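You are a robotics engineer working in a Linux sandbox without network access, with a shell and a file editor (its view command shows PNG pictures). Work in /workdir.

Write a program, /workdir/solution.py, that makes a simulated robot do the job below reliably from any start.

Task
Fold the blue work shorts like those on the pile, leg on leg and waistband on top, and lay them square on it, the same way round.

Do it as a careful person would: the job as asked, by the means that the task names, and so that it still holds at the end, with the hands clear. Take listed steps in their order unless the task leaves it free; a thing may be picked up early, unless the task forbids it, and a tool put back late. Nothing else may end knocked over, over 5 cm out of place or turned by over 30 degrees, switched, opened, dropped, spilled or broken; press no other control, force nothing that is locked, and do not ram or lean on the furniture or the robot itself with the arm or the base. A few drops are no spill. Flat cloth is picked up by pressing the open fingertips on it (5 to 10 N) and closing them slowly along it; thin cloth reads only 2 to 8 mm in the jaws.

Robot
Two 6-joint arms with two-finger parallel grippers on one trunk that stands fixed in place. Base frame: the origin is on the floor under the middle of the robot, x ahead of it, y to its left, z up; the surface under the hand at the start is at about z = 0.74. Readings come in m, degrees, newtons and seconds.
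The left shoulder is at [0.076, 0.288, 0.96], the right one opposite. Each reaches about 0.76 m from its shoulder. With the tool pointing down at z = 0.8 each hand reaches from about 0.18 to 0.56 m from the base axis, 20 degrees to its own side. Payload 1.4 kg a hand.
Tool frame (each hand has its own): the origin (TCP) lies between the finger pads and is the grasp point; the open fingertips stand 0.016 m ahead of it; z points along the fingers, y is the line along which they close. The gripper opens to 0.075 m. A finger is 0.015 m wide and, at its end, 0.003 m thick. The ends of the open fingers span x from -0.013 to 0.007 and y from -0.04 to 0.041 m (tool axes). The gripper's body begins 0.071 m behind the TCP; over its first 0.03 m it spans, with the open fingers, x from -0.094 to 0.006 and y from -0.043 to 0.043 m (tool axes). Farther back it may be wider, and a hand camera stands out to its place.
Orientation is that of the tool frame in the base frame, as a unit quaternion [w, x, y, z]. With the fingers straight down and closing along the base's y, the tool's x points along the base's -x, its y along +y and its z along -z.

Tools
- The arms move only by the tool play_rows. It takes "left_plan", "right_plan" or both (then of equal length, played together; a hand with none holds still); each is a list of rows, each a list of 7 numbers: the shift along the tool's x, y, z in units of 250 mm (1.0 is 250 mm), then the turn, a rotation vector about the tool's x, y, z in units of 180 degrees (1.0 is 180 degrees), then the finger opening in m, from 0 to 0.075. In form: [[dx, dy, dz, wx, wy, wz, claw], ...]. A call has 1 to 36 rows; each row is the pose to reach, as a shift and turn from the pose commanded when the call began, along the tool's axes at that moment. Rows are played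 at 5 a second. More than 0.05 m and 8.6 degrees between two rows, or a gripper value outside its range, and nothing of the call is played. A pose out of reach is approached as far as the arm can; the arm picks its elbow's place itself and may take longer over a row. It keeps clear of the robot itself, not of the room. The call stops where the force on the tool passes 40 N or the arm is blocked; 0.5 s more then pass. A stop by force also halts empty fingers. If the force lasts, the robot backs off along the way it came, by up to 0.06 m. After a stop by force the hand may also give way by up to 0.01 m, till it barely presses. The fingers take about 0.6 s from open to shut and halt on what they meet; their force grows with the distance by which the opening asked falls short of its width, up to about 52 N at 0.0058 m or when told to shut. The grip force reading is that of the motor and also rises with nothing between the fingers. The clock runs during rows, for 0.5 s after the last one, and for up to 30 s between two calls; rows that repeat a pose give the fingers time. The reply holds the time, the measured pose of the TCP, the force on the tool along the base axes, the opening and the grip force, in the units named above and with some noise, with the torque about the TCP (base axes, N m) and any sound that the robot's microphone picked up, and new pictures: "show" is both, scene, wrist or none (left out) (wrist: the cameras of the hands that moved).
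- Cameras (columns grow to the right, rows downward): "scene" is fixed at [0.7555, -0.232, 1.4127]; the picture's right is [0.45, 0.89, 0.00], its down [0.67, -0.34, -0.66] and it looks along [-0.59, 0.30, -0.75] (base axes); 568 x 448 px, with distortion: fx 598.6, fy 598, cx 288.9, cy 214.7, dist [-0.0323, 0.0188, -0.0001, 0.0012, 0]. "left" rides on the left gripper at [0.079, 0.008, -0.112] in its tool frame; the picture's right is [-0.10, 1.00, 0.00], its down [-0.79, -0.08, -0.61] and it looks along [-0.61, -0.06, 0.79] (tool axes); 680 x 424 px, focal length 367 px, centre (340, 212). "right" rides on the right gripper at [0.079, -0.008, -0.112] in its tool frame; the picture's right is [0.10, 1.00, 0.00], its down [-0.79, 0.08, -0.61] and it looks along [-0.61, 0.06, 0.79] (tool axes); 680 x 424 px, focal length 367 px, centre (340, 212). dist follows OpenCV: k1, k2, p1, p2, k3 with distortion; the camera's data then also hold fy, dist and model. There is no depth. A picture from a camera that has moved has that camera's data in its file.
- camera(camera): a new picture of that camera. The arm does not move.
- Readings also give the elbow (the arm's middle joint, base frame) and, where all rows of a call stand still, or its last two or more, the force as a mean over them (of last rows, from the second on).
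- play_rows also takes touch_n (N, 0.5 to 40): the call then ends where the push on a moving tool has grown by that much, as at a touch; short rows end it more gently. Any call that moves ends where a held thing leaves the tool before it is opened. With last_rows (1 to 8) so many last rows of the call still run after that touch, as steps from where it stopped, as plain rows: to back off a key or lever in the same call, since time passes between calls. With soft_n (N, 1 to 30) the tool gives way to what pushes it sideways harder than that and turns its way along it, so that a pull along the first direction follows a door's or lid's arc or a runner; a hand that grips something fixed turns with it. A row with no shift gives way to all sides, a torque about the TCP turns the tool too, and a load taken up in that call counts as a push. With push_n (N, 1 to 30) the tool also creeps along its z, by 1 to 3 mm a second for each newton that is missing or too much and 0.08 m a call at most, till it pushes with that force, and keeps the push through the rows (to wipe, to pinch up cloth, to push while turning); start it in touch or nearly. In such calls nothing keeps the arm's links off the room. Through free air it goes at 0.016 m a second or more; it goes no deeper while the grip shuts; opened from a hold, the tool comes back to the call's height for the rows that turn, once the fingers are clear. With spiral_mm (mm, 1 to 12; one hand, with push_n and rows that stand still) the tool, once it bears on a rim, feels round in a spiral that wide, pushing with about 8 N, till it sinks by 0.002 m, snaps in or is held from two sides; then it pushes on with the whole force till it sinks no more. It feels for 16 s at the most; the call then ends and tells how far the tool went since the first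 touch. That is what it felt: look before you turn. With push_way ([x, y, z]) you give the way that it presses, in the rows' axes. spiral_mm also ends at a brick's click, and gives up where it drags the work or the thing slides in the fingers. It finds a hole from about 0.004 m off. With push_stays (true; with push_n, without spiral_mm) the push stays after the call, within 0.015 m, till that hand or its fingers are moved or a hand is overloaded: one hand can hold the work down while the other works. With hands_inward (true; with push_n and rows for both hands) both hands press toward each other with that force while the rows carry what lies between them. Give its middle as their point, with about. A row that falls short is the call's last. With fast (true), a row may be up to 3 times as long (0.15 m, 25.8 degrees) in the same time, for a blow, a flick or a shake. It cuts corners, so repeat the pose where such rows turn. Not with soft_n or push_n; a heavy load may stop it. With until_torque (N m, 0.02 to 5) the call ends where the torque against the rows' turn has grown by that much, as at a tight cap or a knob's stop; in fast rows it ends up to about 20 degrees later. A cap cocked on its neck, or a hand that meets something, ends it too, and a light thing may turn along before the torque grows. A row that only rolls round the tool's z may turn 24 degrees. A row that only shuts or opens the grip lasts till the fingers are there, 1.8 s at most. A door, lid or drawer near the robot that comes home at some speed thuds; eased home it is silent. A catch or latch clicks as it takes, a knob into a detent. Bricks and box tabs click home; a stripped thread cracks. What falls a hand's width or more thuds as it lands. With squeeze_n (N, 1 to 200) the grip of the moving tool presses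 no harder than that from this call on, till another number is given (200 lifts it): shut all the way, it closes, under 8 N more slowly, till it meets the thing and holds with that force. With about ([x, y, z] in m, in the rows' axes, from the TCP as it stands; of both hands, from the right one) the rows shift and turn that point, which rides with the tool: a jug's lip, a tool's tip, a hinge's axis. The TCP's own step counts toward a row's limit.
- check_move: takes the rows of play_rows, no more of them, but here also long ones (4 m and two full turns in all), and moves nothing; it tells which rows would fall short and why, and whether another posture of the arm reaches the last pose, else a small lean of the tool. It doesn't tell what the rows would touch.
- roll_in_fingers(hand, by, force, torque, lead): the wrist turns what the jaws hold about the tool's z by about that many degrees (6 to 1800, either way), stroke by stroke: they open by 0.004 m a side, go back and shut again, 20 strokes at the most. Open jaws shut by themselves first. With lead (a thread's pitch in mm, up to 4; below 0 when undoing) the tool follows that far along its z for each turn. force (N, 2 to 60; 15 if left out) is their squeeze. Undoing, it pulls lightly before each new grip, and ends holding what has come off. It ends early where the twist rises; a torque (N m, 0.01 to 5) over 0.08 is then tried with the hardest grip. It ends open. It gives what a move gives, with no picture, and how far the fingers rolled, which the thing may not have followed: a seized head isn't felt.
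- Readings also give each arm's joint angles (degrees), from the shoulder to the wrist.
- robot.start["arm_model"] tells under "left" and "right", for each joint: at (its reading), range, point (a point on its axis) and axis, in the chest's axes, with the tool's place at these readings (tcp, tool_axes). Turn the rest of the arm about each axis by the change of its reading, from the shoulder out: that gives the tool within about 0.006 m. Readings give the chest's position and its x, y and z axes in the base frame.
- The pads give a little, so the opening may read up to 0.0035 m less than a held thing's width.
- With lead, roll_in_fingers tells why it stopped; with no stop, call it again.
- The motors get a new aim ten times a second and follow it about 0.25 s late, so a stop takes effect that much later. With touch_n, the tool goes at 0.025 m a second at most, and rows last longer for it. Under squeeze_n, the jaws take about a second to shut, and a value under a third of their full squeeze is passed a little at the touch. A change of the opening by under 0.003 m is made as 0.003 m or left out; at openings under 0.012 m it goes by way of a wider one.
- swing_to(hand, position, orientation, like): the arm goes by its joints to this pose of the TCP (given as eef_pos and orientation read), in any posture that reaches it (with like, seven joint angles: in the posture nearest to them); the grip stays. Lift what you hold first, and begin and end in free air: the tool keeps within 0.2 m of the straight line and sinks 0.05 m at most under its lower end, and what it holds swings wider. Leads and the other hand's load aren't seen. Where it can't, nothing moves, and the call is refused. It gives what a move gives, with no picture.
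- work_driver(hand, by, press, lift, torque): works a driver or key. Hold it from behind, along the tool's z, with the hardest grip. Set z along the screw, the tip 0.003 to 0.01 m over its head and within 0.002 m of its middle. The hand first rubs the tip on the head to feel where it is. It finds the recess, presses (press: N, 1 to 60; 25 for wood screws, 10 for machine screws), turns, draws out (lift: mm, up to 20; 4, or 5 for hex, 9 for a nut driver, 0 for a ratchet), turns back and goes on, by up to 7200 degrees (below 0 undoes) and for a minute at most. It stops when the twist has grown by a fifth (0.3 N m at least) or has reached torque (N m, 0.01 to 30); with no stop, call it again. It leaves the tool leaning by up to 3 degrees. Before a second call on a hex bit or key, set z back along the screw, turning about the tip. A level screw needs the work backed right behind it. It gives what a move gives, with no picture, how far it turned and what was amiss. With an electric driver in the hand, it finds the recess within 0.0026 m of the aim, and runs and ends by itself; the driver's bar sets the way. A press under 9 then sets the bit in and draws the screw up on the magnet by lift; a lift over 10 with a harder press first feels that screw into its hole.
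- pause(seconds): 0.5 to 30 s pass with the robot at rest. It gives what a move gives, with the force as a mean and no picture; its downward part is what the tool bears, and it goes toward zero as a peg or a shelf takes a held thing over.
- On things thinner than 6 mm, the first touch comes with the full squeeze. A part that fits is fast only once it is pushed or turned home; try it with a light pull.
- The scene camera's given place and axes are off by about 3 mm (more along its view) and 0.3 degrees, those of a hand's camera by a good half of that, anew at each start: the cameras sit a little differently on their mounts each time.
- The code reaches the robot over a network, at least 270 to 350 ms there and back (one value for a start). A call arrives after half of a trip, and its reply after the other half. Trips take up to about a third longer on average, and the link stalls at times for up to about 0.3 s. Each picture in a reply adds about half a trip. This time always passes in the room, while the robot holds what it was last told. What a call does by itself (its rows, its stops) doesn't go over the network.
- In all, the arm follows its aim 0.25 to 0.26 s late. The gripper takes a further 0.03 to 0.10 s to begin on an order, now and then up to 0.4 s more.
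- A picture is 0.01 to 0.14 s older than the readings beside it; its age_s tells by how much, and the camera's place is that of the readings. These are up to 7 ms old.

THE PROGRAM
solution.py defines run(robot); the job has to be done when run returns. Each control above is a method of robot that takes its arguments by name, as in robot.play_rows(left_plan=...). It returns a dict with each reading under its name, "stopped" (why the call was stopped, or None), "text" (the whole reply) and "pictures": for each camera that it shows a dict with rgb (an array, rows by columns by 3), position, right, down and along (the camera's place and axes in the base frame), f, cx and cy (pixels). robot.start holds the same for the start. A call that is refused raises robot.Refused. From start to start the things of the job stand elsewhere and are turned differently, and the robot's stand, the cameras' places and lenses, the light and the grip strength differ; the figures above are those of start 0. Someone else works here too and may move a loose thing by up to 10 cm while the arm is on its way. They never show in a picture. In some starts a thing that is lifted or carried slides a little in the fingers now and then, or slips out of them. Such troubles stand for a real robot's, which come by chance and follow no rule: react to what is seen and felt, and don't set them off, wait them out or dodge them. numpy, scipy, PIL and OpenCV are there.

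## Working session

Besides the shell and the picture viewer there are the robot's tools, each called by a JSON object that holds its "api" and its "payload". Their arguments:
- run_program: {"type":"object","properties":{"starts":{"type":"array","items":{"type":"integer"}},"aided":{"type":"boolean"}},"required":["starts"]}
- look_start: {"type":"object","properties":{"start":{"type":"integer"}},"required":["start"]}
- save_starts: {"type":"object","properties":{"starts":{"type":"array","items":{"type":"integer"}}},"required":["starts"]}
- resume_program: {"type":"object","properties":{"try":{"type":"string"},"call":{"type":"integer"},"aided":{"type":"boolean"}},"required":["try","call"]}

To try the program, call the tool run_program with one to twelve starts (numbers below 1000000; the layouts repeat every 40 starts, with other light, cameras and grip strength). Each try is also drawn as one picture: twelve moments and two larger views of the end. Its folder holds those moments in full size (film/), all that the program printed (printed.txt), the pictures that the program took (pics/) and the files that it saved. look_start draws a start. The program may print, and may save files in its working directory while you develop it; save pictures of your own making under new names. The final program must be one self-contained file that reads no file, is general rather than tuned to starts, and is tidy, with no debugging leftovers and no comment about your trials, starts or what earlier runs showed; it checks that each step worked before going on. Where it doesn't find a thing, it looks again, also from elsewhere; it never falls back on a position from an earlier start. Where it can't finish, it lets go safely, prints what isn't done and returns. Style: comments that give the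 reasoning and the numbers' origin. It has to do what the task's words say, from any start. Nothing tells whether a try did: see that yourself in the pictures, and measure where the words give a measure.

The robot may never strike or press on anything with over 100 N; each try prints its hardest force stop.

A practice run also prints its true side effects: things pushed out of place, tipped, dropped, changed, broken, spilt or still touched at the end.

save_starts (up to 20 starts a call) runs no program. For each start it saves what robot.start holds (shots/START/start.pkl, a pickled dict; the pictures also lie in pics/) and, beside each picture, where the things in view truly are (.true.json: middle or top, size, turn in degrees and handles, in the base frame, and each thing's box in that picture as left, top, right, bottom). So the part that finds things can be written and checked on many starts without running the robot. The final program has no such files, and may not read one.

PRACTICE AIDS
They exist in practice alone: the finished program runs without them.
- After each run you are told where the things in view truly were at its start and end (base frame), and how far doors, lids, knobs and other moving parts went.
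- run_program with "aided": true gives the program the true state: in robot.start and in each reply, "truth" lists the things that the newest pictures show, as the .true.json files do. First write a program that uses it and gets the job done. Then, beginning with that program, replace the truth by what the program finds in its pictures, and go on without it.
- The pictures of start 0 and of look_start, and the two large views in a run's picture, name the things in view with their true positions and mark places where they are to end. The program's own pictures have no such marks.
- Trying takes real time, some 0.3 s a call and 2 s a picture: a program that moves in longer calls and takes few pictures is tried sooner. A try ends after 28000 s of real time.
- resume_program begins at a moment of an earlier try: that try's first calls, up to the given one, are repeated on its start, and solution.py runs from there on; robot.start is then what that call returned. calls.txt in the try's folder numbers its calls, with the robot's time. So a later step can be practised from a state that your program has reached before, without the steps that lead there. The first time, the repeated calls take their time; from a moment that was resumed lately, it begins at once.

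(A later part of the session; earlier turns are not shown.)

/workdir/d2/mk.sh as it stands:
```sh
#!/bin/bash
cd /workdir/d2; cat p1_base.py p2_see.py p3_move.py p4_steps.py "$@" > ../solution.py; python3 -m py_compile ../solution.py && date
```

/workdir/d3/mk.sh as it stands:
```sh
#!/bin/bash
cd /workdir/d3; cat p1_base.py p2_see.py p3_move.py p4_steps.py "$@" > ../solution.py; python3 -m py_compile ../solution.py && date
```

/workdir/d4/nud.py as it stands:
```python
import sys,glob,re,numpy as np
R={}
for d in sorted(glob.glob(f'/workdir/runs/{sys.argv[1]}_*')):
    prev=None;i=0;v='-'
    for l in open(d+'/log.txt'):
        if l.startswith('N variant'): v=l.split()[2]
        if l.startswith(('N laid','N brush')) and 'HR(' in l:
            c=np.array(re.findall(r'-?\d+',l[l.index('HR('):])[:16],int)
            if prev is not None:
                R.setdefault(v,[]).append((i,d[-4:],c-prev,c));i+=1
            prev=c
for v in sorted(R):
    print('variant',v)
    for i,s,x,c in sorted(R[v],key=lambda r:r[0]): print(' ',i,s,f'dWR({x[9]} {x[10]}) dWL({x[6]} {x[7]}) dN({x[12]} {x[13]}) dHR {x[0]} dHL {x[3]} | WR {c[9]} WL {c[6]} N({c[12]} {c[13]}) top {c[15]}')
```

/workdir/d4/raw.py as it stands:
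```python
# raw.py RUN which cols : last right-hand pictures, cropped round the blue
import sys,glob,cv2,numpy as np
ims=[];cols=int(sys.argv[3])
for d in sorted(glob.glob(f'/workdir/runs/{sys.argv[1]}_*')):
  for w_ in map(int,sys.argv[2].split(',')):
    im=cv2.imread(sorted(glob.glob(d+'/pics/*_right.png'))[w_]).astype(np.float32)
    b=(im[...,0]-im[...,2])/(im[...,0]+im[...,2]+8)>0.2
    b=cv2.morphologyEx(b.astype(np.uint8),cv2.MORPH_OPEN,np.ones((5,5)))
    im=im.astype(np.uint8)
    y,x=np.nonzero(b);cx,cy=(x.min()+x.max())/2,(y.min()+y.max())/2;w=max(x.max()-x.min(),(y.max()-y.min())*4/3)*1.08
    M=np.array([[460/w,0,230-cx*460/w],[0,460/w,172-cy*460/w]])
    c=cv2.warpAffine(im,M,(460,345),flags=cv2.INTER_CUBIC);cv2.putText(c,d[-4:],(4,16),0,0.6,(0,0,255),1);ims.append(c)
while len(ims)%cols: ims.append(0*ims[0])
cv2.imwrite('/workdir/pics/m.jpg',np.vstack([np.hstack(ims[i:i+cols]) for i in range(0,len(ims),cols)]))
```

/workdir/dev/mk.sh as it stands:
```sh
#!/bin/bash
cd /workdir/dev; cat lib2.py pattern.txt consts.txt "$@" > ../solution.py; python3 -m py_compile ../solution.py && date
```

{"api": "run_program", "payload": {"starts": [1075,1076,1051,1065,1052,1072,1059,1066,1046], "aided": true}}

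```text
start 1075: the program ran to its end; ended at 244 s after 74 calls; force stops 0; side effects: none; picture: runs/039_start1075/film.png
truly, at the start (base frame, m): blue work shorts middle [0.476, -0.1, 0.743], its own corners (two of the hem, then the upper outer ends) [[0.735, -0.4, 0.746], [0.691, 0.233, 0.746], [0.221, 0.081, 0.747], [0.249, -0.311, 0.751]], the middle of its top edge [0.235, -0.117, 0.742], 100% lying open
truly, at the end (base frame, m): blue work shorts middle [0.399, -0.618, 0.782], its own corners (two of the hem, then the upper outer ends) [[0.51, -0.771, 0.773], [0.493, -0.775, 0.791], [0.552, -0.631, 0.774], [0.537, -0.667, 0.788]], the middle of its top edge [0.525, -0.481, 0.799], 31% lying open; folded blue shorts middle [0.413, -0.632, 0.764], turned -81.0 degrees; folded blue shorts middle [0.396, -0.631, 0.748], turned -83.0 degrees
The shorts are folded and lie square on the pile.

start 1076: the program ran to its end; ended at 239 s after 73 calls; force stops 0; side effects: none; picture: runs/039_start1076/film.png
truly, at the start (base frame, m): blue work shorts middle [0.476, -0.1, 0.743], its own corners (two of the hem, then the upper outer ends) [[0.735, -0.4, 0.746], [0.691, 0.233, 0.746], [0.221, 0.081, 0.747], [0.249, -0.311, 0.751]], the middle of its top edge [0.235, -0.117, 0.742], 100% lying open
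truly, at the end (base frame, m): blue work shorts middle [0.431, -0.615, 0.782], its own corners (two of the hem, then the upper outer ends) [[0.543, -0.775, 0.775], [0.519, -0.782, 0.789], [0.586, -0.616, 0.777], [0.573, -0.657, 0.779]], the middle of its top edge [0.551, -0.474, 0.8], 31% lying open; folded blue shorts middle [0.447, -0.63, 0.764], turned -79.0 degrees; folded blue shorts middle [0.43, -0.628, 0.748], turned -82.0 degrees
The shorts are folded and lie square on the pile.

start 1051: the program ran to its end; ended at 232 s after 75 calls; force stops 0; side effects: none; picture: runs/039_start1051/film.png
truly, at the start (base frame, m): blue work shorts middle [0.426, 0.05, 0.743], its own corners (two of the hem, then the upper outer ends) [[0.685, -0.25, 0.746], [0.641, 0.383, 0.746], [0.171, 0.231, 0.747], [0.199, -0.161, 0.751]], the middle of its top edge [0.185, 0.033, 0.742], 100% lying open; folded blue shorts middle [0.333, -0.494, 0.764], turned -89.0 degrees; folded blue shorts middle [0.313, -0.497, 0.748], turned -92.0 degrees
truly, at the end (base frame, m): blue work shorts middle [0.331, -0.478, 0.781], its own corners (two of the hem, then the upper outer ends) [[0.413, -0.651, 0.77], [0.404, -0.657, 0.786], [0.486, -0.515, 0.772], [0.468, -0.525, 0.795]], the middle of its top edge [0.471, -0.339, 0.796], 31% lying open; folded blue shorts middle [0.332, -0.494, 0.764], turned -89.0 degrees; folded blue shorts middle [0.313, -0.497, 0.748], turned -92.0 degrees
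The shorts are folded and lie square on the pile.

start 1065: the program ran to its end; ended at 231 s after 71 calls; force stops 0; side effects: none; picture: runs/039_start1065/film.png
truly, at the start (base frame, m): blue work shorts middle [0.426, 0.0, 0.743], its own corners (two of the hem, then the upper outer ends) [[0.685, -0.3, 0.746], [0.641, 0.333, 0.746], [0.171, 0.181, 0.747], [0.199, -0.211, 0.751]], the middle of its top edge [0.185, -0.017, 0.742], 100% lying open; folded blue shorts middle [0.449, -0.497, 0.748], turned -114.0 degrees; folded blue shorts middle [0.454, -0.515, 0.764], turned -112.0 degrees
truly, at the end (base frame, m): blue work shorts middle [0.439, -0.495, 0.781], its own corners (two of the hem, then the upper outer ends) [[0.435, -0.684, 0.776], [0.428, -0.68, 0.791], [0.568, -0.591, 0.774], [0.549, -0.6, 0.79]], the middle of its top edge [0.624, -0.429, 0.799], 31% lying open; folded blue shorts middle [0.454, -0.515, 0.764], turned -112.0 degrees; folded blue shorts middle [0.449, -0.497, 0.748], turned -114.0 degrees
The shorts are folded and lie square on the pile.

start 1052: the program ran to its end; ended at 225 s after 71 calls; force stops 0; side effects: none; picture: runs/039_start1052/film.png
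truly, at the start (base frame, m): blue work shorts middle [0.426, 0.05, 0.743], its own corners (two of the hem, then the upper outer ends) [[0.685, -0.25, 0.746], [0.641, 0.383, 0.746], [0.171, 0.231, 0.747], [0.199, -0.161, 0.751]], the middle of its top edge [0.185, 0.033, 0.742], 100% lying open; folded blue shorts middle [0.393, -0.484, 0.764], turned -71.0 degrees; folded blue shorts middle [0.37, -0.479, 0.748], turned -74.0 degrees
truly, at the end (base frame, m): blue work shorts middle [0.365, -0.466, 0.781], its own corners (two of the hem, then the upper outer ends) [[0.509, -0.597, 0.774], [0.496, -0.607, 0.788], [0.523, -0.435, 0.775], [0.514, -0.466, 0.784]], the middle of its top edge [0.447, -0.295, 0.8], 31% lying open; folded blue shorts middle [0.393, -0.484, 0.764], turned -71.0 degrees; folded blue shorts middle [0.37, -0.479, 0.748], turned -74.0 degrees
The shorts are folded and lie square on the pile.

start 1072: the program ran to its end; ended at 231 s after 74 calls; force stops 0; side effects: none; picture: runs/039_start1072/film.png
truly, at the start (base frame, m): blue work shorts middle [0.426, 0.1, 0.743], its own corners (two of the hem, then the upper outer ends) [[0.685, -0.2, 0.746], [0.641, 0.433, 0.746], [0.171, 0.281, 0.747], [0.199, -0.111, 0.751]], the middle of its top edge [0.185, 0.083, 0.742], 100% lying open; folded blue shorts middle [0.403, -0.397, 0.764], turned -91.0 degrees; folded blue shorts middle [0.383, -0.397, 0.748], turned -94.0 degrees
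truly, at the end (base frame, m): blue work shorts middle [0.387, -0.378, 0.781], its own corners (two of the hem, then the upper outer ends) [[0.468, -0.551, 0.774], [0.453, -0.56, 0.786], [0.535, -0.428, 0.774], [0.523, -0.435, 0.795]], the middle of its top edge [0.531, -0.25, 0.796], 31% lying open; folded blue shorts middle [0.403, -0.397, 0.764], turned -91.0 degrees; folded blue shorts middle [0.383, -0.397, 0.748], turned -94.0 degrees
The shorts are folded and lie square on the pile.

start 1059: the program ran to its end; ended at 242 s after 74 calls; force stops 0; side effects: none; picture: runs/039_start1059/film.png
truly, at the start (base frame, m): blue work shorts middle [0.476, -0.1, 0.743], its own corners (two of the hem, then the upper outer ends) [[0.735, -0.4, 0.746], [0.691, 0.233, 0.746], [0.221, 0.081, 0.747], [0.249, -0.311, 0.751]], the middle of its top edge [0.235, -0.117, 0.742], 100% lying open
truly, at the end (base frame, m): blue work shorts middle [0.464, -0.604, 0.782], its own corners (two of the hem, then the upper outer ends) [[0.478, -0.794, 0.773], [0.458, -0.793, 0.778], [0.592, -0.69, 0.781], [0.567, -0.716, 0.781]], the middle of its top edge [0.643, -0.544, 0.799], 31% lying open; folded blue shorts middle [0.466, -0.62, 0.764], turned -109.0 degrees; folded blue shorts middle [0.458, -0.604, 0.748], turned -112.0 degrees
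The shorts are folded and lie square on the pile.

start 1066: the program ran to its end; ended at 228 s after 71 calls; force stops 0; side effects: none; picture: runs/039_start1066/film.png
truly, at the start (base frame, m): blue work shorts middle [0.426, 0.0, 0.743], its own corners (two of the hem, then the upper outer ends) [[0.685, -0.3, 0.746], [0.641, 0.333, 0.746], [0.171, 0.181, 0.747], [0.199, -0.211, 0.751]], the middle of its top edge [0.185, -0.017, 0.742], 100% lying open; folded blue shorts middle [0.401, -0.494, 0.764], turned -97.0 degrees; folded blue shorts middle [0.383, -0.486, 0.748], turned -99.0 degrees
truly, at the end (base frame, m): blue work shorts middle [0.39, -0.479, 0.781], its own corners (two of the hem, then the upper outer ends) [[0.459, -0.658, 0.771], [0.443, -0.655, 0.792], [0.542, -0.527, 0.779], [0.522, -0.552, 0.784]], the middle of its top edge [0.545, -0.37, 0.801], 31% lying open; folded blue shorts middle [0.401, -0.494, 0.764], turned -97.0 degrees; folded blue shorts middle [0.383, -0.486, 0.748], turned -99.0 degrees
The shorts are folded and lie square on the pile.

start 1046: the program ran to its end; ended at 222 s after 71 calls; force stops 0; side effects: none; picture: runs/039_start1046/film.png
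truly, at the start (base frame, m): blue work shorts middle [0.426, 0.0, 0.743], its own corners (two of the hem, then the upper outer ends) [[0.685, -0.3, 0.746], [0.641, 0.333, 0.746], [0.171, 0.181, 0.747], [0.199, -0.211, 0.751]], the middle of its top edge [0.185, -0.017, 0.742], 100% lying open; folded blue shorts middle [0.388, -0.521, 0.764], turned -95.0 degrees; folded blue shorts middle [0.369, -0.514, 0.748], turned -98.0 degrees
truly, at the end (base frame, m): blue work shorts middle [0.364, -0.492, 0.781], its own corners (two of the hem, then the upper outer ends) [[0.435, -0.674, 0.774], [0.415, -0.68, 0.791], [0.521, -0.528, 0.774], [0.503, -0.546, 0.78]], the middle of its top edge [0.509, -0.361, 0.797], 31% lying open; folded blue shorts middle [0.388, -0.521, 0.764], turned -95.0 degrees; folded blue shorts middle [0.369, -0.514, 0.748], turned -98.0 degrees
The shorts are folded and lie square on the pile.
```

```bash
cd /workdir/d4; cp old10/solution_033.py ../solution.py; python3 nud.py 039; python3 raw.py 039 -1 3
```

```text
variant A
  0 1051 dWR(1 1) dWL(0 1) dN(1 1) dHR 0 dHL 0 | WR 254 WL 275 N(270 -6) top 65
  0 1052 dWR(2 1) dWL(0 0) dN(0 0) dHR 0 dHL 0 | WR 248 WL 272 N(244 5) top 62
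  0 1059 dWR(1 0) dWL(0 0) dN(0 1) dHR 0 dHL 0 | WR 254 WL 273 N(273 -22) top 72
  0 1076 dWR(1 1) dWL(0 0) dN(0 1) dHR 0 dHL 0 | WR 251 WL 274 N(264 -20) top 69
  1 1046 dWR(0 0) dWL(0 0) dN(1 2) dHR 0 dHL 0 | WR 247 WL 266 N(238 19) top 61
  1 1072 dWR(0 0) dWL(0 0) dN(0 0) dHR 0 dHL 0 | WR 248 WL 263 N(256 -7) top 64
  1 1075 dWR(0 0) dWL(0 0) dN(0 1) dHR 0 dHL 0 | WR 245 WL 266 N(263 -18) top 63
  2 1065 dWR(1 0) dWL(0 0) dN(0 1) dHR 0 dHL 0 | WR 253 WL 267 N(258 -4) top 60
  2 1066 dWR(0 0) dWL(0 0) dN(0 0) dHR 0 dHL 0 | WR 254 WL 272 N(262 -13) top 61
variant B
  0 1065 dWR(0 1) dWL(0 0) dN(0 1) dHR 0 dHL 0 | WR 250 WL 266 N(258 -8) top 61
  0 1066 dWR(1 2) dWL(1 1) dN(1 2) dHR 0 dHL 0 | WR 250 WL 271 N(262 -14) top 61
  1 1051 dWR(1 2) dWL(0 0) dN(0 4) dHR 0 dHL 0 | WR 255 WL 275 N(270 -2) top 65
  1 1052 dWR(0 1) dWL(0 0) dN(0 2) dHR 0 dHL 0 | WR 248 WL 272 N(244 7) top 61
  1 1059 dWR(0 0) dWL(0 0) dN(0 0) dHR 0 dHL 0 | WR 254 WL 273 N(273 -22) top 72
  1 1076 dWR(0 0) dWL(0 0) dN(0 1) dHR 0 dHL 0 | WR 251 WL 274 N(264 -19) top 69
  2 1046 dWR(3 4) dWL(0 0) dN(0 3) dHR 0 dHL 0 | WR 250 WL 266 N(238 22) top 61
  2 1072 dWR(3 2) dWL(0 0) dN(1 3) dHR 0 dHL 0 | WR 251 WL 263 N(257 -4) top 64
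  2 1075 dWR(0 0) dWL(0 0) dN(0 1) dHR 0 dHL 0 | WR 245 WL 266 N(263 -17) top 63
variant C
  0 1046 dWR(3 1) dWL(0 0) dN(-1 1) dHR 0 dHL 0 | WR 247 WL 266 N(237 17) top 61
  0 1072 dWR(3 2) dWL(0 0) dN(0 1) dHR 1 dHL 0 | WR 248 WL 263 N(256 -7) top 64
  0 1075 dWR(4 0) dWL(1 1) dN(2 0) dHR 0 dHL 0 | WR 245 WL 266 N(263 -19) top 63
  1 1065 dWR(2 1) dWL(1 0) dN(0 3) dHR 0 dHL 0 | WR 252 WL 267 N(258 -5) top 60
  1 1066 dWR(4 1) dWL(1 0) dN(0 1) dHR 0 dHL 0 | WR 254 WL 272 N(262 -13) top 61
  2 1051 dWR(2 4) dWL(1 0) dN(0 3) dHR 0 dHL 0 | WR 257 WL 276 N(270 1) top 66
  2 1052 dWR(5 4) dWL(0 1) dN(1 4) dHR 0 dHL 0 | WR 253 WL 272 N(245 11) top 61
  2 1059 dWR(6 4) dWL(1 2) dN(1 6) dHR 0 dHL 0 | WR 260 WL 274 N(274 -16) top 71
  2 1076 dWR(3 2) dWL(0 0) dN(1 2) dHR 0 dHL 0 | WR 254 WL 274 N(265 -17) top 68
```

```bash
cd /workdir; ls; cmp solution.py d4/old10/solution_033.py && echo same; wc -l solution.py; ls d4; cat d4/mk.sh
```

```text
__pycache__
d2
d3
d4
dev
pics
runs
shots
solution.py
start0
same
1123 solution.py
dev.py
dry.py
e028.txt
e029.txt
e032.txt
e034.txt
e035.txt
e037.txt
ev.py
fin.py
fuzz.py
inj.py
inj_src.py
lg.sh
mk.sh
mkinj.py
nud.py
off.py
old10
old7
old8
old9
ov.py
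p1_base.py
p2_see.py
p3_move.py
p4_steps.py
piles.json
piles.py
plan1.txt
plan2.txt
raw.py
reg.py
side.py
sm.py
st.py
st2.py
stg.py
t10.py
t11.py
t12.py
t13.py
t14.py
t15.py
t16.py
t17.py
t18.py
t19.py
t20.py
t21.py
t22.py
t23.py
t24.py
t25.py
t26.py
t27.py
t28.py
t29.py
t30.py
t31.py
t32.py
t33.py
t34.py
t35.py
t36.py
t37.py
t40.py
t41.py
t42.py
t43.py
t44.py
t45.py
t46.py
t47.py
t50.py
t9.py
x3.py
x4.py
x5.py
#!/bin/bash
cd /workdir/d4; cat p1_base.py p2_see.py p3_move.py p4_steps.py "$@" > ../solution.py; cd /tmp; python3 -c "import runpy;runpy.run_path('/workdir/solution.py')" && date
```

```bash
cd /workdir; sed -n 1,420p solution.py
```

```text
"""Fold the blue work shorts like those on the pile and lay them square on it.

The shorts lie flat, waistband toward the robot, and the pile stands to their right.
The left half is laid on the right half, first at the waist and then at the hem; the
waistband is carried over to the hems; the folded pair is drawn onto the pile by a corner.

Blue cloth stands out against the pale table, and each stage of the folding has a known
outline. Fitting that outline to the pictures tells both where the shorts are and whether
a step has worked. Lengths are in m, angles in degrees and forces in N unless noted.
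"""
from collections import namedtuple

import cv2
import numpy as np
from scipy.ndimage import map_coordinates
from scipy.spatial import cKDTree
from scipy.spatial.transform import Rotation

HANDS = ("left", "right")
SIDE = {"left": 1, "right": -1}
TABLE = 0.74                      # height of the table top, from the task
ZERO = np.zeros(3)


class Failed(Exception):
    """A step did not work; the text says what was seen or felt."""


# ---------------------------------------------------------------- geometry

def vec(*values):
    return np.array(values, float)


def up(height):
    return vec(0, 0, height)


def rotation(vector):
    return cv2.Rodrigues(np.asarray(vector, float))[0]


def rotation_vector(matrix):
    return Rotation.from_matrix(matrix).as_rotvec()


def about_z(degrees):
    return rotation(up(np.radians(degrees)))


def toward(heading):
    return about_z(heading)[:, 0]


def heading_of(vector):
    return np.degrees(np.arctan2(vector[1], vector[0]))


def lean(degrees, heading):
    """The turn that swings downward fingers out toward a heading."""
    return rotation(np.radians(degrees) * toward(heading - 90))


def pointing_down(heading, tilt=0.0):
    """Fingers down, closing across the heading; the hand's camera looks along it."""
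    return lean(tilt, heading) @ about_z(heading) @ np.diag([-1.0, 1.0, -1.0])


class Frame:
    """A place and a heading on the table: u ahead, v to the left, z above the top."""

    def __init__(self, origin, heading):
        self.origin = vec(origin[0], origin[1], TABLE)
        self.heading = heading
        self.axes = about_z(heading)
        self.u, self.v = self.axes[:, 0], self.axes[:, 1]

    def __call__(self, u, v, z=0.0):
        return self.origin + self.axes @ vec(u, v, z)

    def local(self, points):
        return (points - self.origin) @ self.axes

    def placed(self, points):
        return self.origin + points @ self.axes.T

    def at(self, u, v, turn=0.0):
        return Frame(self(u, v), self.heading + turn)


# ---------------------------------------------------------------- outlines

class Outline:
    """An outline as points 2 mm apart, with outward normals.

    A camera above the thing sees the top of its rim against the table, a camera
    beside it the foot of the rim, so each point has both heights.
    """

    def __init__(self, points, normals, top, foot):
        self.points, self.normals, self.top, self.foot = points, normals, top, foot
        self.tree = cKDTree(points)

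    @classmethod
    def polygon(cls, corners):
        """From anticlockwise corners (u, v, top, foot) in mm."""
        ring = np.vstack([corners, corners[:1]]) / 1000
        run = np.r_[0, np.cumsum(np.linalg.norm(np.diff(ring[:, :2], axis=0), axis=1))]
        dense = np.stack([np.interp(np.arange(0, run[-1], 0.002), run, c) for c in ring.T], 1)
        along = np.roll(dense[:, :2], -1, 0) - np.roll(dense[:, :2], 1, 0)
        along /= np.linalg.norm(along, axis=1)[:, None]
        return cls(dense[:, :2], along[:, ::-1] * (1, -1), dense[:, 2], dense[:, 3])

    def part(self, wanted):
        keep = wanted(*self.points.T)
        return Outline(self.points[keep], self.normals[keep], self.top[keep], self.foot[keep])

    def raised(self, height):
        return Outline(self.points, self.normals, self.top + height, self.foot + height)


# The garment's cut, measured in calibrated pictures. Its frame is at the middle of the
# waistband's edge, with u toward the hems. The left half (u, v, height in mm) runs from
# the crotch along the inner seam, the hem, the side seam and the waistband.
LEFT_HALF = vec((293, 1, 2), (299, 9, 2), (318, 17, 2), (474, 34, 3), (480, 44, 4), (480, 272, 4),
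                (482, 304, 7), (480, 313, 7), (472, 315, 6), (314, 301, 4), (304, 297, 4),
                (287, 285, 4), (264, 284, 4), (230, 278, 4), (183, 265, 5), (150, 253, 5),
                (95, 228, 5), (44, 199, 5), (6, 197, 8), (0, 190, 7), (2, 150, 4))[:, [0, 1, 2, 2]]
RIGHT_HALF = LEFT_HALF[::-1] * (1, -1, 1, 1)
LENGTH, HEM_WIDTH = 0.48, 0.311   # from the waistband to the hems; from the middle to a hem's corner
FLAT = Outline.polygon(np.vstack([RIGHT_HALF, LEFT_HALF]))
WAIST = FLAT.part(lambda u, v: u < 0.14)
HEM_CORNER = FLAT.part(lambda u, v: (u > 0.38) & (v > 0.2))

# Leg on leg: the right half, twice as thick, with a fold from the crotch to the waistband.
HALF = Outline.polygon(np.vstack([RIGHT_HALF[:-2] * (1, 1, 0, 0) + (0, 0, 8, 3),
                                  [(290, -4, 9, 4), (0, -4, 11, 6)]]))
LEGS = HALF.part(lambda u, v: u > 0.35)
BAND = HALF.part(lambda u, v: u < 0.14)
WAIST_FOLDED = HALF.part(lambda u, v: (u < 0.08) | (v < -0.15))   # whatever the left leg does

# A folded pair, measured on the pile. Its frame is at the near left corner, where both
# folds meet; the hems end at u = 194 mm and the waistband lies 68 mm beyond them.
PAIR = Outline.polygon(vec((0, 0, 18, 8), (0, -279, 18, 8), (30, -288, 12, 3), (194, -302, 8, 3),
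                           (194, -212, 8, 3), (218, -190, 22, 8), (262, -188, 22, 6), (262, 0, 20, 6)))
PAIR_WITHOUT_BAND = PAIR.part(lambda u, v: (u < 0.17) | (v < -0.22))
NEAR_CORNER = PAIR.part(lambda u, v: (u < 0.12) & (v < -0.15))
MIDDLE = vec(0.131, -0.151)
FOLD = vec(LENGTH - 0.194, -0.005)          # the pair's frame in that of the unfolded shorts
PILE, ON_PILE = PAIR.raised(0.012), PAIR.raised(0.032)   # the pile is 32 mm high


# ---------------------------------------------------------------- seeing

class View:
    """One picture, reduced to cloth and table pixels and the rays along their border."""

    def __init__(self, picture, hand=None, pivot=None, lever=None):
        self.hand, self.lever = hand, lever
        self.given = (np.array(picture["position"]),
                      np.array([picture["right"], picture["down"], picture["along"]]))
        self.pivot = self.given[0] if pivot is None else pivot
        self.position, self.axes = self.given
        self.focal = vec(picture["f"], picture.get("fy", picture["f"]))
        self.centre = vec(picture["cx"], picture["cy"])
        self.distortion = np.array(picture.get("dist", np.zeros(5)))

        # Blueness is a ratio, so shadows hardly change it: the cloth has over 0.2, the
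        # table under 0. Brightness counts relative to the table's, as the light varies.
        image = cv2.GaussianBlur(picture["rgb"].astype(np.float32), (0, 0), 0.8)
        red, blue = image[..., 0], image[..., 2]
        blueness = (blue - red) / (blue + red + 8)
        table = np.percentile(np.r_[red[(blueness < 0.04) & (red > 110)], 140], 75)
        bare = (blueness < 0.04) & (red > 0.5 * table)
        grey = ((blueness < 0.17) & ~bare & (image.max(2) < 0.6 * table)).astype(np.uint8)
        robot = cv2.dilate(cv2.morphologyEx(grey, cv2.MORPH_OPEN, np.ones((5, 5))), np.ones((7, 7)))
        self.kind = ((blueness > 0.13) * 1.0 - bare).astype(np.float32) * (robot == 0)
        pixels, outward = self._border(red, blue, blueness, table)
        self.border, self.beyond = self._rays(pixels), self._rays(pixels + 3 * outward)

    @staticmethod
    def _border(red, blue, blueness, table):
        """Sub-pixel points, and their outward directions, where cloth meets bright table.

        Where the dark fingers cover the cloth, the far side is not bright: that is no border.
        """
        cloth = (blueness > 0.13).astype(np.uint8)
        rim = np.argwhere(cloth > cv2.erode(cloth, np.ones((3, 3))))[::3]
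        slope = np.stack(np.gradient(cv2.GaussianBlur(cloth.astype(np.float32), (0, 0), 2)), -1)
        outward = -slope[rim[:, 0], rim[:, 1]]
        outward /= np.linalg.norm(outward, axis=1)[:, None] + 1e-9
        steps = np.arange(-5, 5.1, 0.5)
        across = np.moveaxis(rim[:, None] + steps[:, None] * outward[:, None], -1, 0)
        tint, light, level = (map_coordinates(a, across, order=1, mode="nearest")
                              for a in (blueness, red, red - 0.8 * blue))
        middle = (level[:, 2] + level[:, -3]) / 2
        row, step = np.arange(len(rim)), np.argmax(level > middle[:, None], 1).clip(1)
        before, after = level[row, step - 1], level[row, step]
        offset = steps[step - 1] + 0.5 * (middle - before) / (after - before + 1e-9)
        clean = ((tint[:, 0] > 0.15) & (tint[:, -1] < 0.02) & (np.abs(offset) < 3)
                 & (light[:, -1] > np.maximum(0.47 * table, 1.6 * light[:, 0])))
        return (rim + offset[:, None] * outward)[clean, ::-1], outward[clean, ::-1]

    def _rays(self, pixels):
        plane = (pixels - self.centre) / self.focal
        if len(plane):
            plane = cv2.undistortPoints(plane[:, None], np.eye(3), self.distortion)[:, 0]
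        return np.c_[plane, np.ones(len(plane))]

    def _hit(self, rays, height):
        return self.position + rays * ((TABLE + height - self.position[2]) / rays[:, 2])[:, None]

    def correct(self, twist):
        """Turn the camera about its pivot and shift it, from the place that was given."""
        turn = rotation(twist[:3])
        self.position = self.pivot + turn @ (self.given[0] - self.pivot) + twist[3:]
        self.axes = self.given[1] @ turn.T

    def shows(self, points):
        """For a grid of points: 1 where cloth is seen, -1 where bare table, 0 where neither."""
        seen = (points - self.position) @ self.axes.T
        plane = seen[..., :2] / np.maximum(seen[..., 2:], 1e-3)
        square = np.minimum((plane ** 2).sum(-1, keepdims=True), 1)
        plane = plane * (1 + self.distortion[0] * square + self.distortion[1] * square ** 2)
        pixel = np.clip(plane * self.focal + self.centre, -9, 9999).astype(np.float32)
        return cv2.remap(self.kind, pixel[..., 0], pixel[..., 1], cv2.INTER_NEAREST)

    def match(self, outline, frame, scale):
        """Pair the border with an outline.

        Gives for each border point where it lies, the direction in which its miss grows,
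        the miss, a weight, and its outline point (-1 if over 5 mm from any). The weight
        falls off beyond the scale, and for far or slanting rays, which are less sure.
        """
        down = (self.border @ self.axes)[:, 2] < -0.2
        rays, beyond = self.border[down] @ self.axes, self.beyond[down] @ self.axes
        height = outline.top.mean()
        for _ in range(3):
            places = self._hit(rays, height)
            distance, nearest = outline.tree.query(frame.local(places)[:, :2])
            normals = outline.normals[nearest] @ frame.axes[:2, :2].T
            slant = -(normals * rays[:, :2]).sum(1) / rays[:, 2]
            used, height = height, np.where(slant > 0, outline.top[nearest], outline.foot[nearest])
        facing = ((self._hit(beyond, used) - places)[:, :2] * normals).sum(1) > 0
        miss = ((frame.local(places)[:, :2] - outline.points[nearest]) * outline.normals[nearest]).sum(1)
        gradient = np.c_[normals, slant]
        noise = (np.linalg.norm(places - self.position, axis=1) / self.focal[0] * np.hypot(1, slant)
                 + 0.25 * np.abs(slant) * (outline.top - outline.foot)[nearest] + 0.0005)
        weight = facing / (1 + (distance / (scale + noise)) ** 2) ** 2 / (noise + scale / 2) ** 2 / 3
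        return places, gradient, miss, weight, np.where(facing & (distance < 0.005 + noise), nearest, -1)


CELL = 0.005
GRID = np.stack(np.meshgrid(np.arange(0, 1.1, CELL), np.arange(-1.1, 1.0, CELL), [TABLE],
                            indexing="ij"), -1)[:, :, 0]


def evidence(views, points):
    """For a grid of points: 1 cloth, -1 bare, 0 unseen.

    Cloth can hide bare table but bare table cannot hide cloth, so it counts double.
    """
    seen = np.array([view.shows(points) for view in views])
    return np.sign((seen > 0).sum(0) - 2 * (seen < 0).sum(0))


def conflict(views, outline, frame, margin=0.025):
    """The share of the visible outline with bare table well inside or cloth well outside.

    Seen at a slant, the rim covers a spot outside at one height, but not at both.
    """
    probes = [np.c_[outline.points + side * margin * outline.normals, height]
              for side, height in ((-1, outline.foot), (1, 0 * outline.top), (1, outline.top))]
    inside, low, high = evidence(views, frame.placed(np.array(probes)))
    outside = np.minimum(low, high)
    return np.sum((inside < 0) | (outside > 0)) / max(50, np.sum((inside != 0) | (outside != 0)))


def support(views, outline, frame):
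    """The share of the outline, in 2 cm pieces, along which a border is seen."""
    hits = np.concatenate([view.match(outline, frame, 0.003)[4] for view in views])
    return len(np.unique(hits[hits >= 0] // 10)) / np.ceil(len(outline.points) / 10)


def merit(views, outline, frame):
    """How well the outline fits there, for choosing between frames."""
    return support(views, outline, frame) - conflict(views, outline, frame)


def borne_out(views, outline, frame, least=0.6):
    """Whether the views show the outline there; the fingers may hide a third of it."""
    return support(views, outline, frame) >= least and conflict(views, outline, frame) <= 0.15


def search(views, outline, guess, reach, turn, margin):
    """The frame near a guess with most cloth just inside the outline and table just outside."""
    seen = evidence(views, GRID + up(outline.foot.mean()))
    middle = outline.points.mean(0)
    points, normals = outline.points[::6] - middle, outline.normals[::6]
    probes = np.vstack([points - margin * normals, points + margin * normals])
    wanted = np.repeat([1, -1], len(points))
    steps = np.arange(-reach, reach + 1e-6, margin / 2)
    centres = guess(*middle)[:2] + np.stack(np.meshgrid(steps, steps), -1).reshape(-1, 2)
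    best = (-np.inf, guess)
    for heading in guess.heading + np.arange(-turn, turn + 1e-6, 2.5):
        spots = centres[:, None] + probes @ about_z(heading)[:2, :2].T
        cells = np.rint((spots - GRID[0, 0, :2]) / CELL).astype(int).clip(0, np.array(seen.shape) - 1)
        score = seen[cells[..., 0], cells[..., 1]] @ wanted
        if score.max() > best[0]:
            best = (score.max(), Frame(centres[score == score.max()].mean(0), heading).at(*-middle))
    return best[1]


def frame_slopes(places, gradient, frame):
    """How the misses change with the frame's shift along x and y and its turn."""
    return -np.c_[gradient[:, :2], np.cross(places - frame.origin, gradient)[:, 2]]


def moved(frame, step):
    return Frame(frame.origin[:2] + step[:2], frame.heading + np.degrees(step[2]))


def fit(views, outline, frame, scales=(0.012, 0.008, 0.006, 0.004, 0.003, 0.003), before=None):
    """Refine a frame by Gauss-Newton on the border, trusting far-off points ever less.

    With views from before the thing was laid down, a border outside the outline counts
    only where it is new: an old one belongs to what lies underneath.
    """
    for scale in scales:
        normal, pull = np.diag(1 / vec(0.02, 0.02, 0.1) ** 2), np.zeros(3)
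        for view in views:
            places, gradient, miss, weight, _ = view.match(outline, frame, scale)
            if before and len(places):
                old = min(before, key=lambda other: np.linalg.norm(other.position - view.position))
                new = old.shows((places - gradient * (0.005, 0.005, 0))[None])[0] < 0
                weight = weight * ((miss < 0) | new)
            slopes = frame_slopes(places, gradient, frame)
            normal += slopes.T @ (slopes * weight[:, None])
            pull += slopes.T @ (weight * miss)
        frame = moved(frame, -np.linalg.solve(normal, pull))
    return frame


def locate(views, outline, guess, reach=0.12, turn=20):
    """The best frame for an outline: at the guess, or within a reach that covers a move by 10 cm."""
    frames = [fit(views, outline, start) for start in (search(views, outline, guess, reach, turn, 0.014), guess)]
    return max(frames, key=lambda frame: merit(views, outline, frame))


def expect(what, views, outline, guess, reach=0.12, turn=20, least=0.6):
    """The frame of an outline that has to be in the views."""
    frame = locate(views, outline, guess, reach, turn)
    if not borne_out(views, outline, frame, least):
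        raise Failed(f"the pictures do not show {what}")
    return frame


def calibrate(views, frame):
    """Fit the flat shorts and both arms' errors to all views at once.

    The hands truly lie millimetres and degrees from their readings, too far for a pinch
    at an edge. The shorts serve as the calibration target. Unknown are their frame; for
    each arm six joint offsets and the camera's turn and shift on its mount; and a small
    error of each view. The spreads (rad, m) follow the errors that the task names.
    """
    arm = np.r_[0.008, 0.008, 0.008, 0.035, 0.025, 0.04, [0.003] * 3, [0.002] * 3]
    own = [np.repeat((0.002, 0.0008) if view.hand else (0.005, 0.003), 3) for view in views]
    spread = np.concatenate([vec(0.1, 0.1, 0.3), arm, arm] + own)
    levers = np.zeros((len(views), 6, len(spread)))
    for i, view in enumerate(views):
        levers[i, :, 27 + 6 * i:33 + 6 * i] = np.eye(6)
        if view.hand:
            first = 3 + 12 * HANDS.index(view.hand)
            levers[i, :, first:first + 12] = view.lever
    state = np.zeros(len(spread))
    for scale in (0.03, 0.03, 0.02, 0.015, 0.01, 0.006, 0.004, 0.002, 0.0015, 0.0012, 0.0012):
        normal, pull = np.diag(1 / spread ** 2), state / spread ** 2
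        for view, lever in zip(views, levers):
            view.correct(lever @ state)
            places, gradient, miss, weight, _ = view.match(FLAT, frame, scale)
            slopes = np.c_[np.cross(places - view.pivot, gradient), gradient] @ lever
            slopes[:, :3] = frame_slopes(places, gradient, frame)
            normal += slopes.T @ (slopes * weight[:, None])
            pull += slopes.T @ (weight * miss)
        state -= np.linalg.solve(normal, pull)
        frame, state[:3] = moved(frame, state[:3]), 0
    return frame, {"left": state[3:15], "right": state[15:27]}


# ---------------------------------------------------------------- moving

TIP = vec(-0.003, 0, 0.016)       # middle of the fingertips in the tool frame, from the task
JOINTS = [0, 1, 3, 4, 5, 6]       # the third of the seven readings is no joint
STIFFNESS = vec(80, 80, 80, 11, 11, 11)   # of the joints in N m / rad, measured by pressing on the table

# A waypoint: fingertip place, tool orientation, opening, force on the cloth. None keeps a value.
Way = namedtuple("Way", "tip axes gap force", defaults=(None,) * 4)


def cut(starts, ways, step, turn):
    """Waypoints of one or both hands, cut into equally many rows of at most a step and a turn.

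    A change of force counts as well: each newton bends the arm by up to 6 mm and 0.8 degrees.
    """
    rows = {hand: [starts[hand]] for hand in ways}
    for together in zip(*ways.values()):
        legs, count = [], 1
        for hand, way in zip(ways, together):
            a = rows[hand][-1]
            b = Way(*(old if new is None else new for old, new in zip(a, way)))
            swing, load = rotation_vector(a.axes.T @ b.axes), np.linalg.norm(b.force - a.force)
            angle = np.linalg.norm(swing)
            count = max(count, (np.linalg.norm(b.tip - a.tip) + 0.016 * angle + 0.006 * load) / step,
                        (np.degrees(angle) + 0.8 * load) / turn)
            legs.append((hand, a, b, swing))
        for hand, a, b, swing in legs:
            for t in np.linspace(0, 1, int(np.ceil(count)) + 1)[1:]:
                rows[hand].append(Way(a.tip + t * (b.tip - a.tip), a.axes @ rotation(t * swing),
                                      a.gap + t * (b.gap - a.gap), a.force + t * (b.force - a.force)))
    return {hand: row[1:] for hand, row in rows.items()}
```

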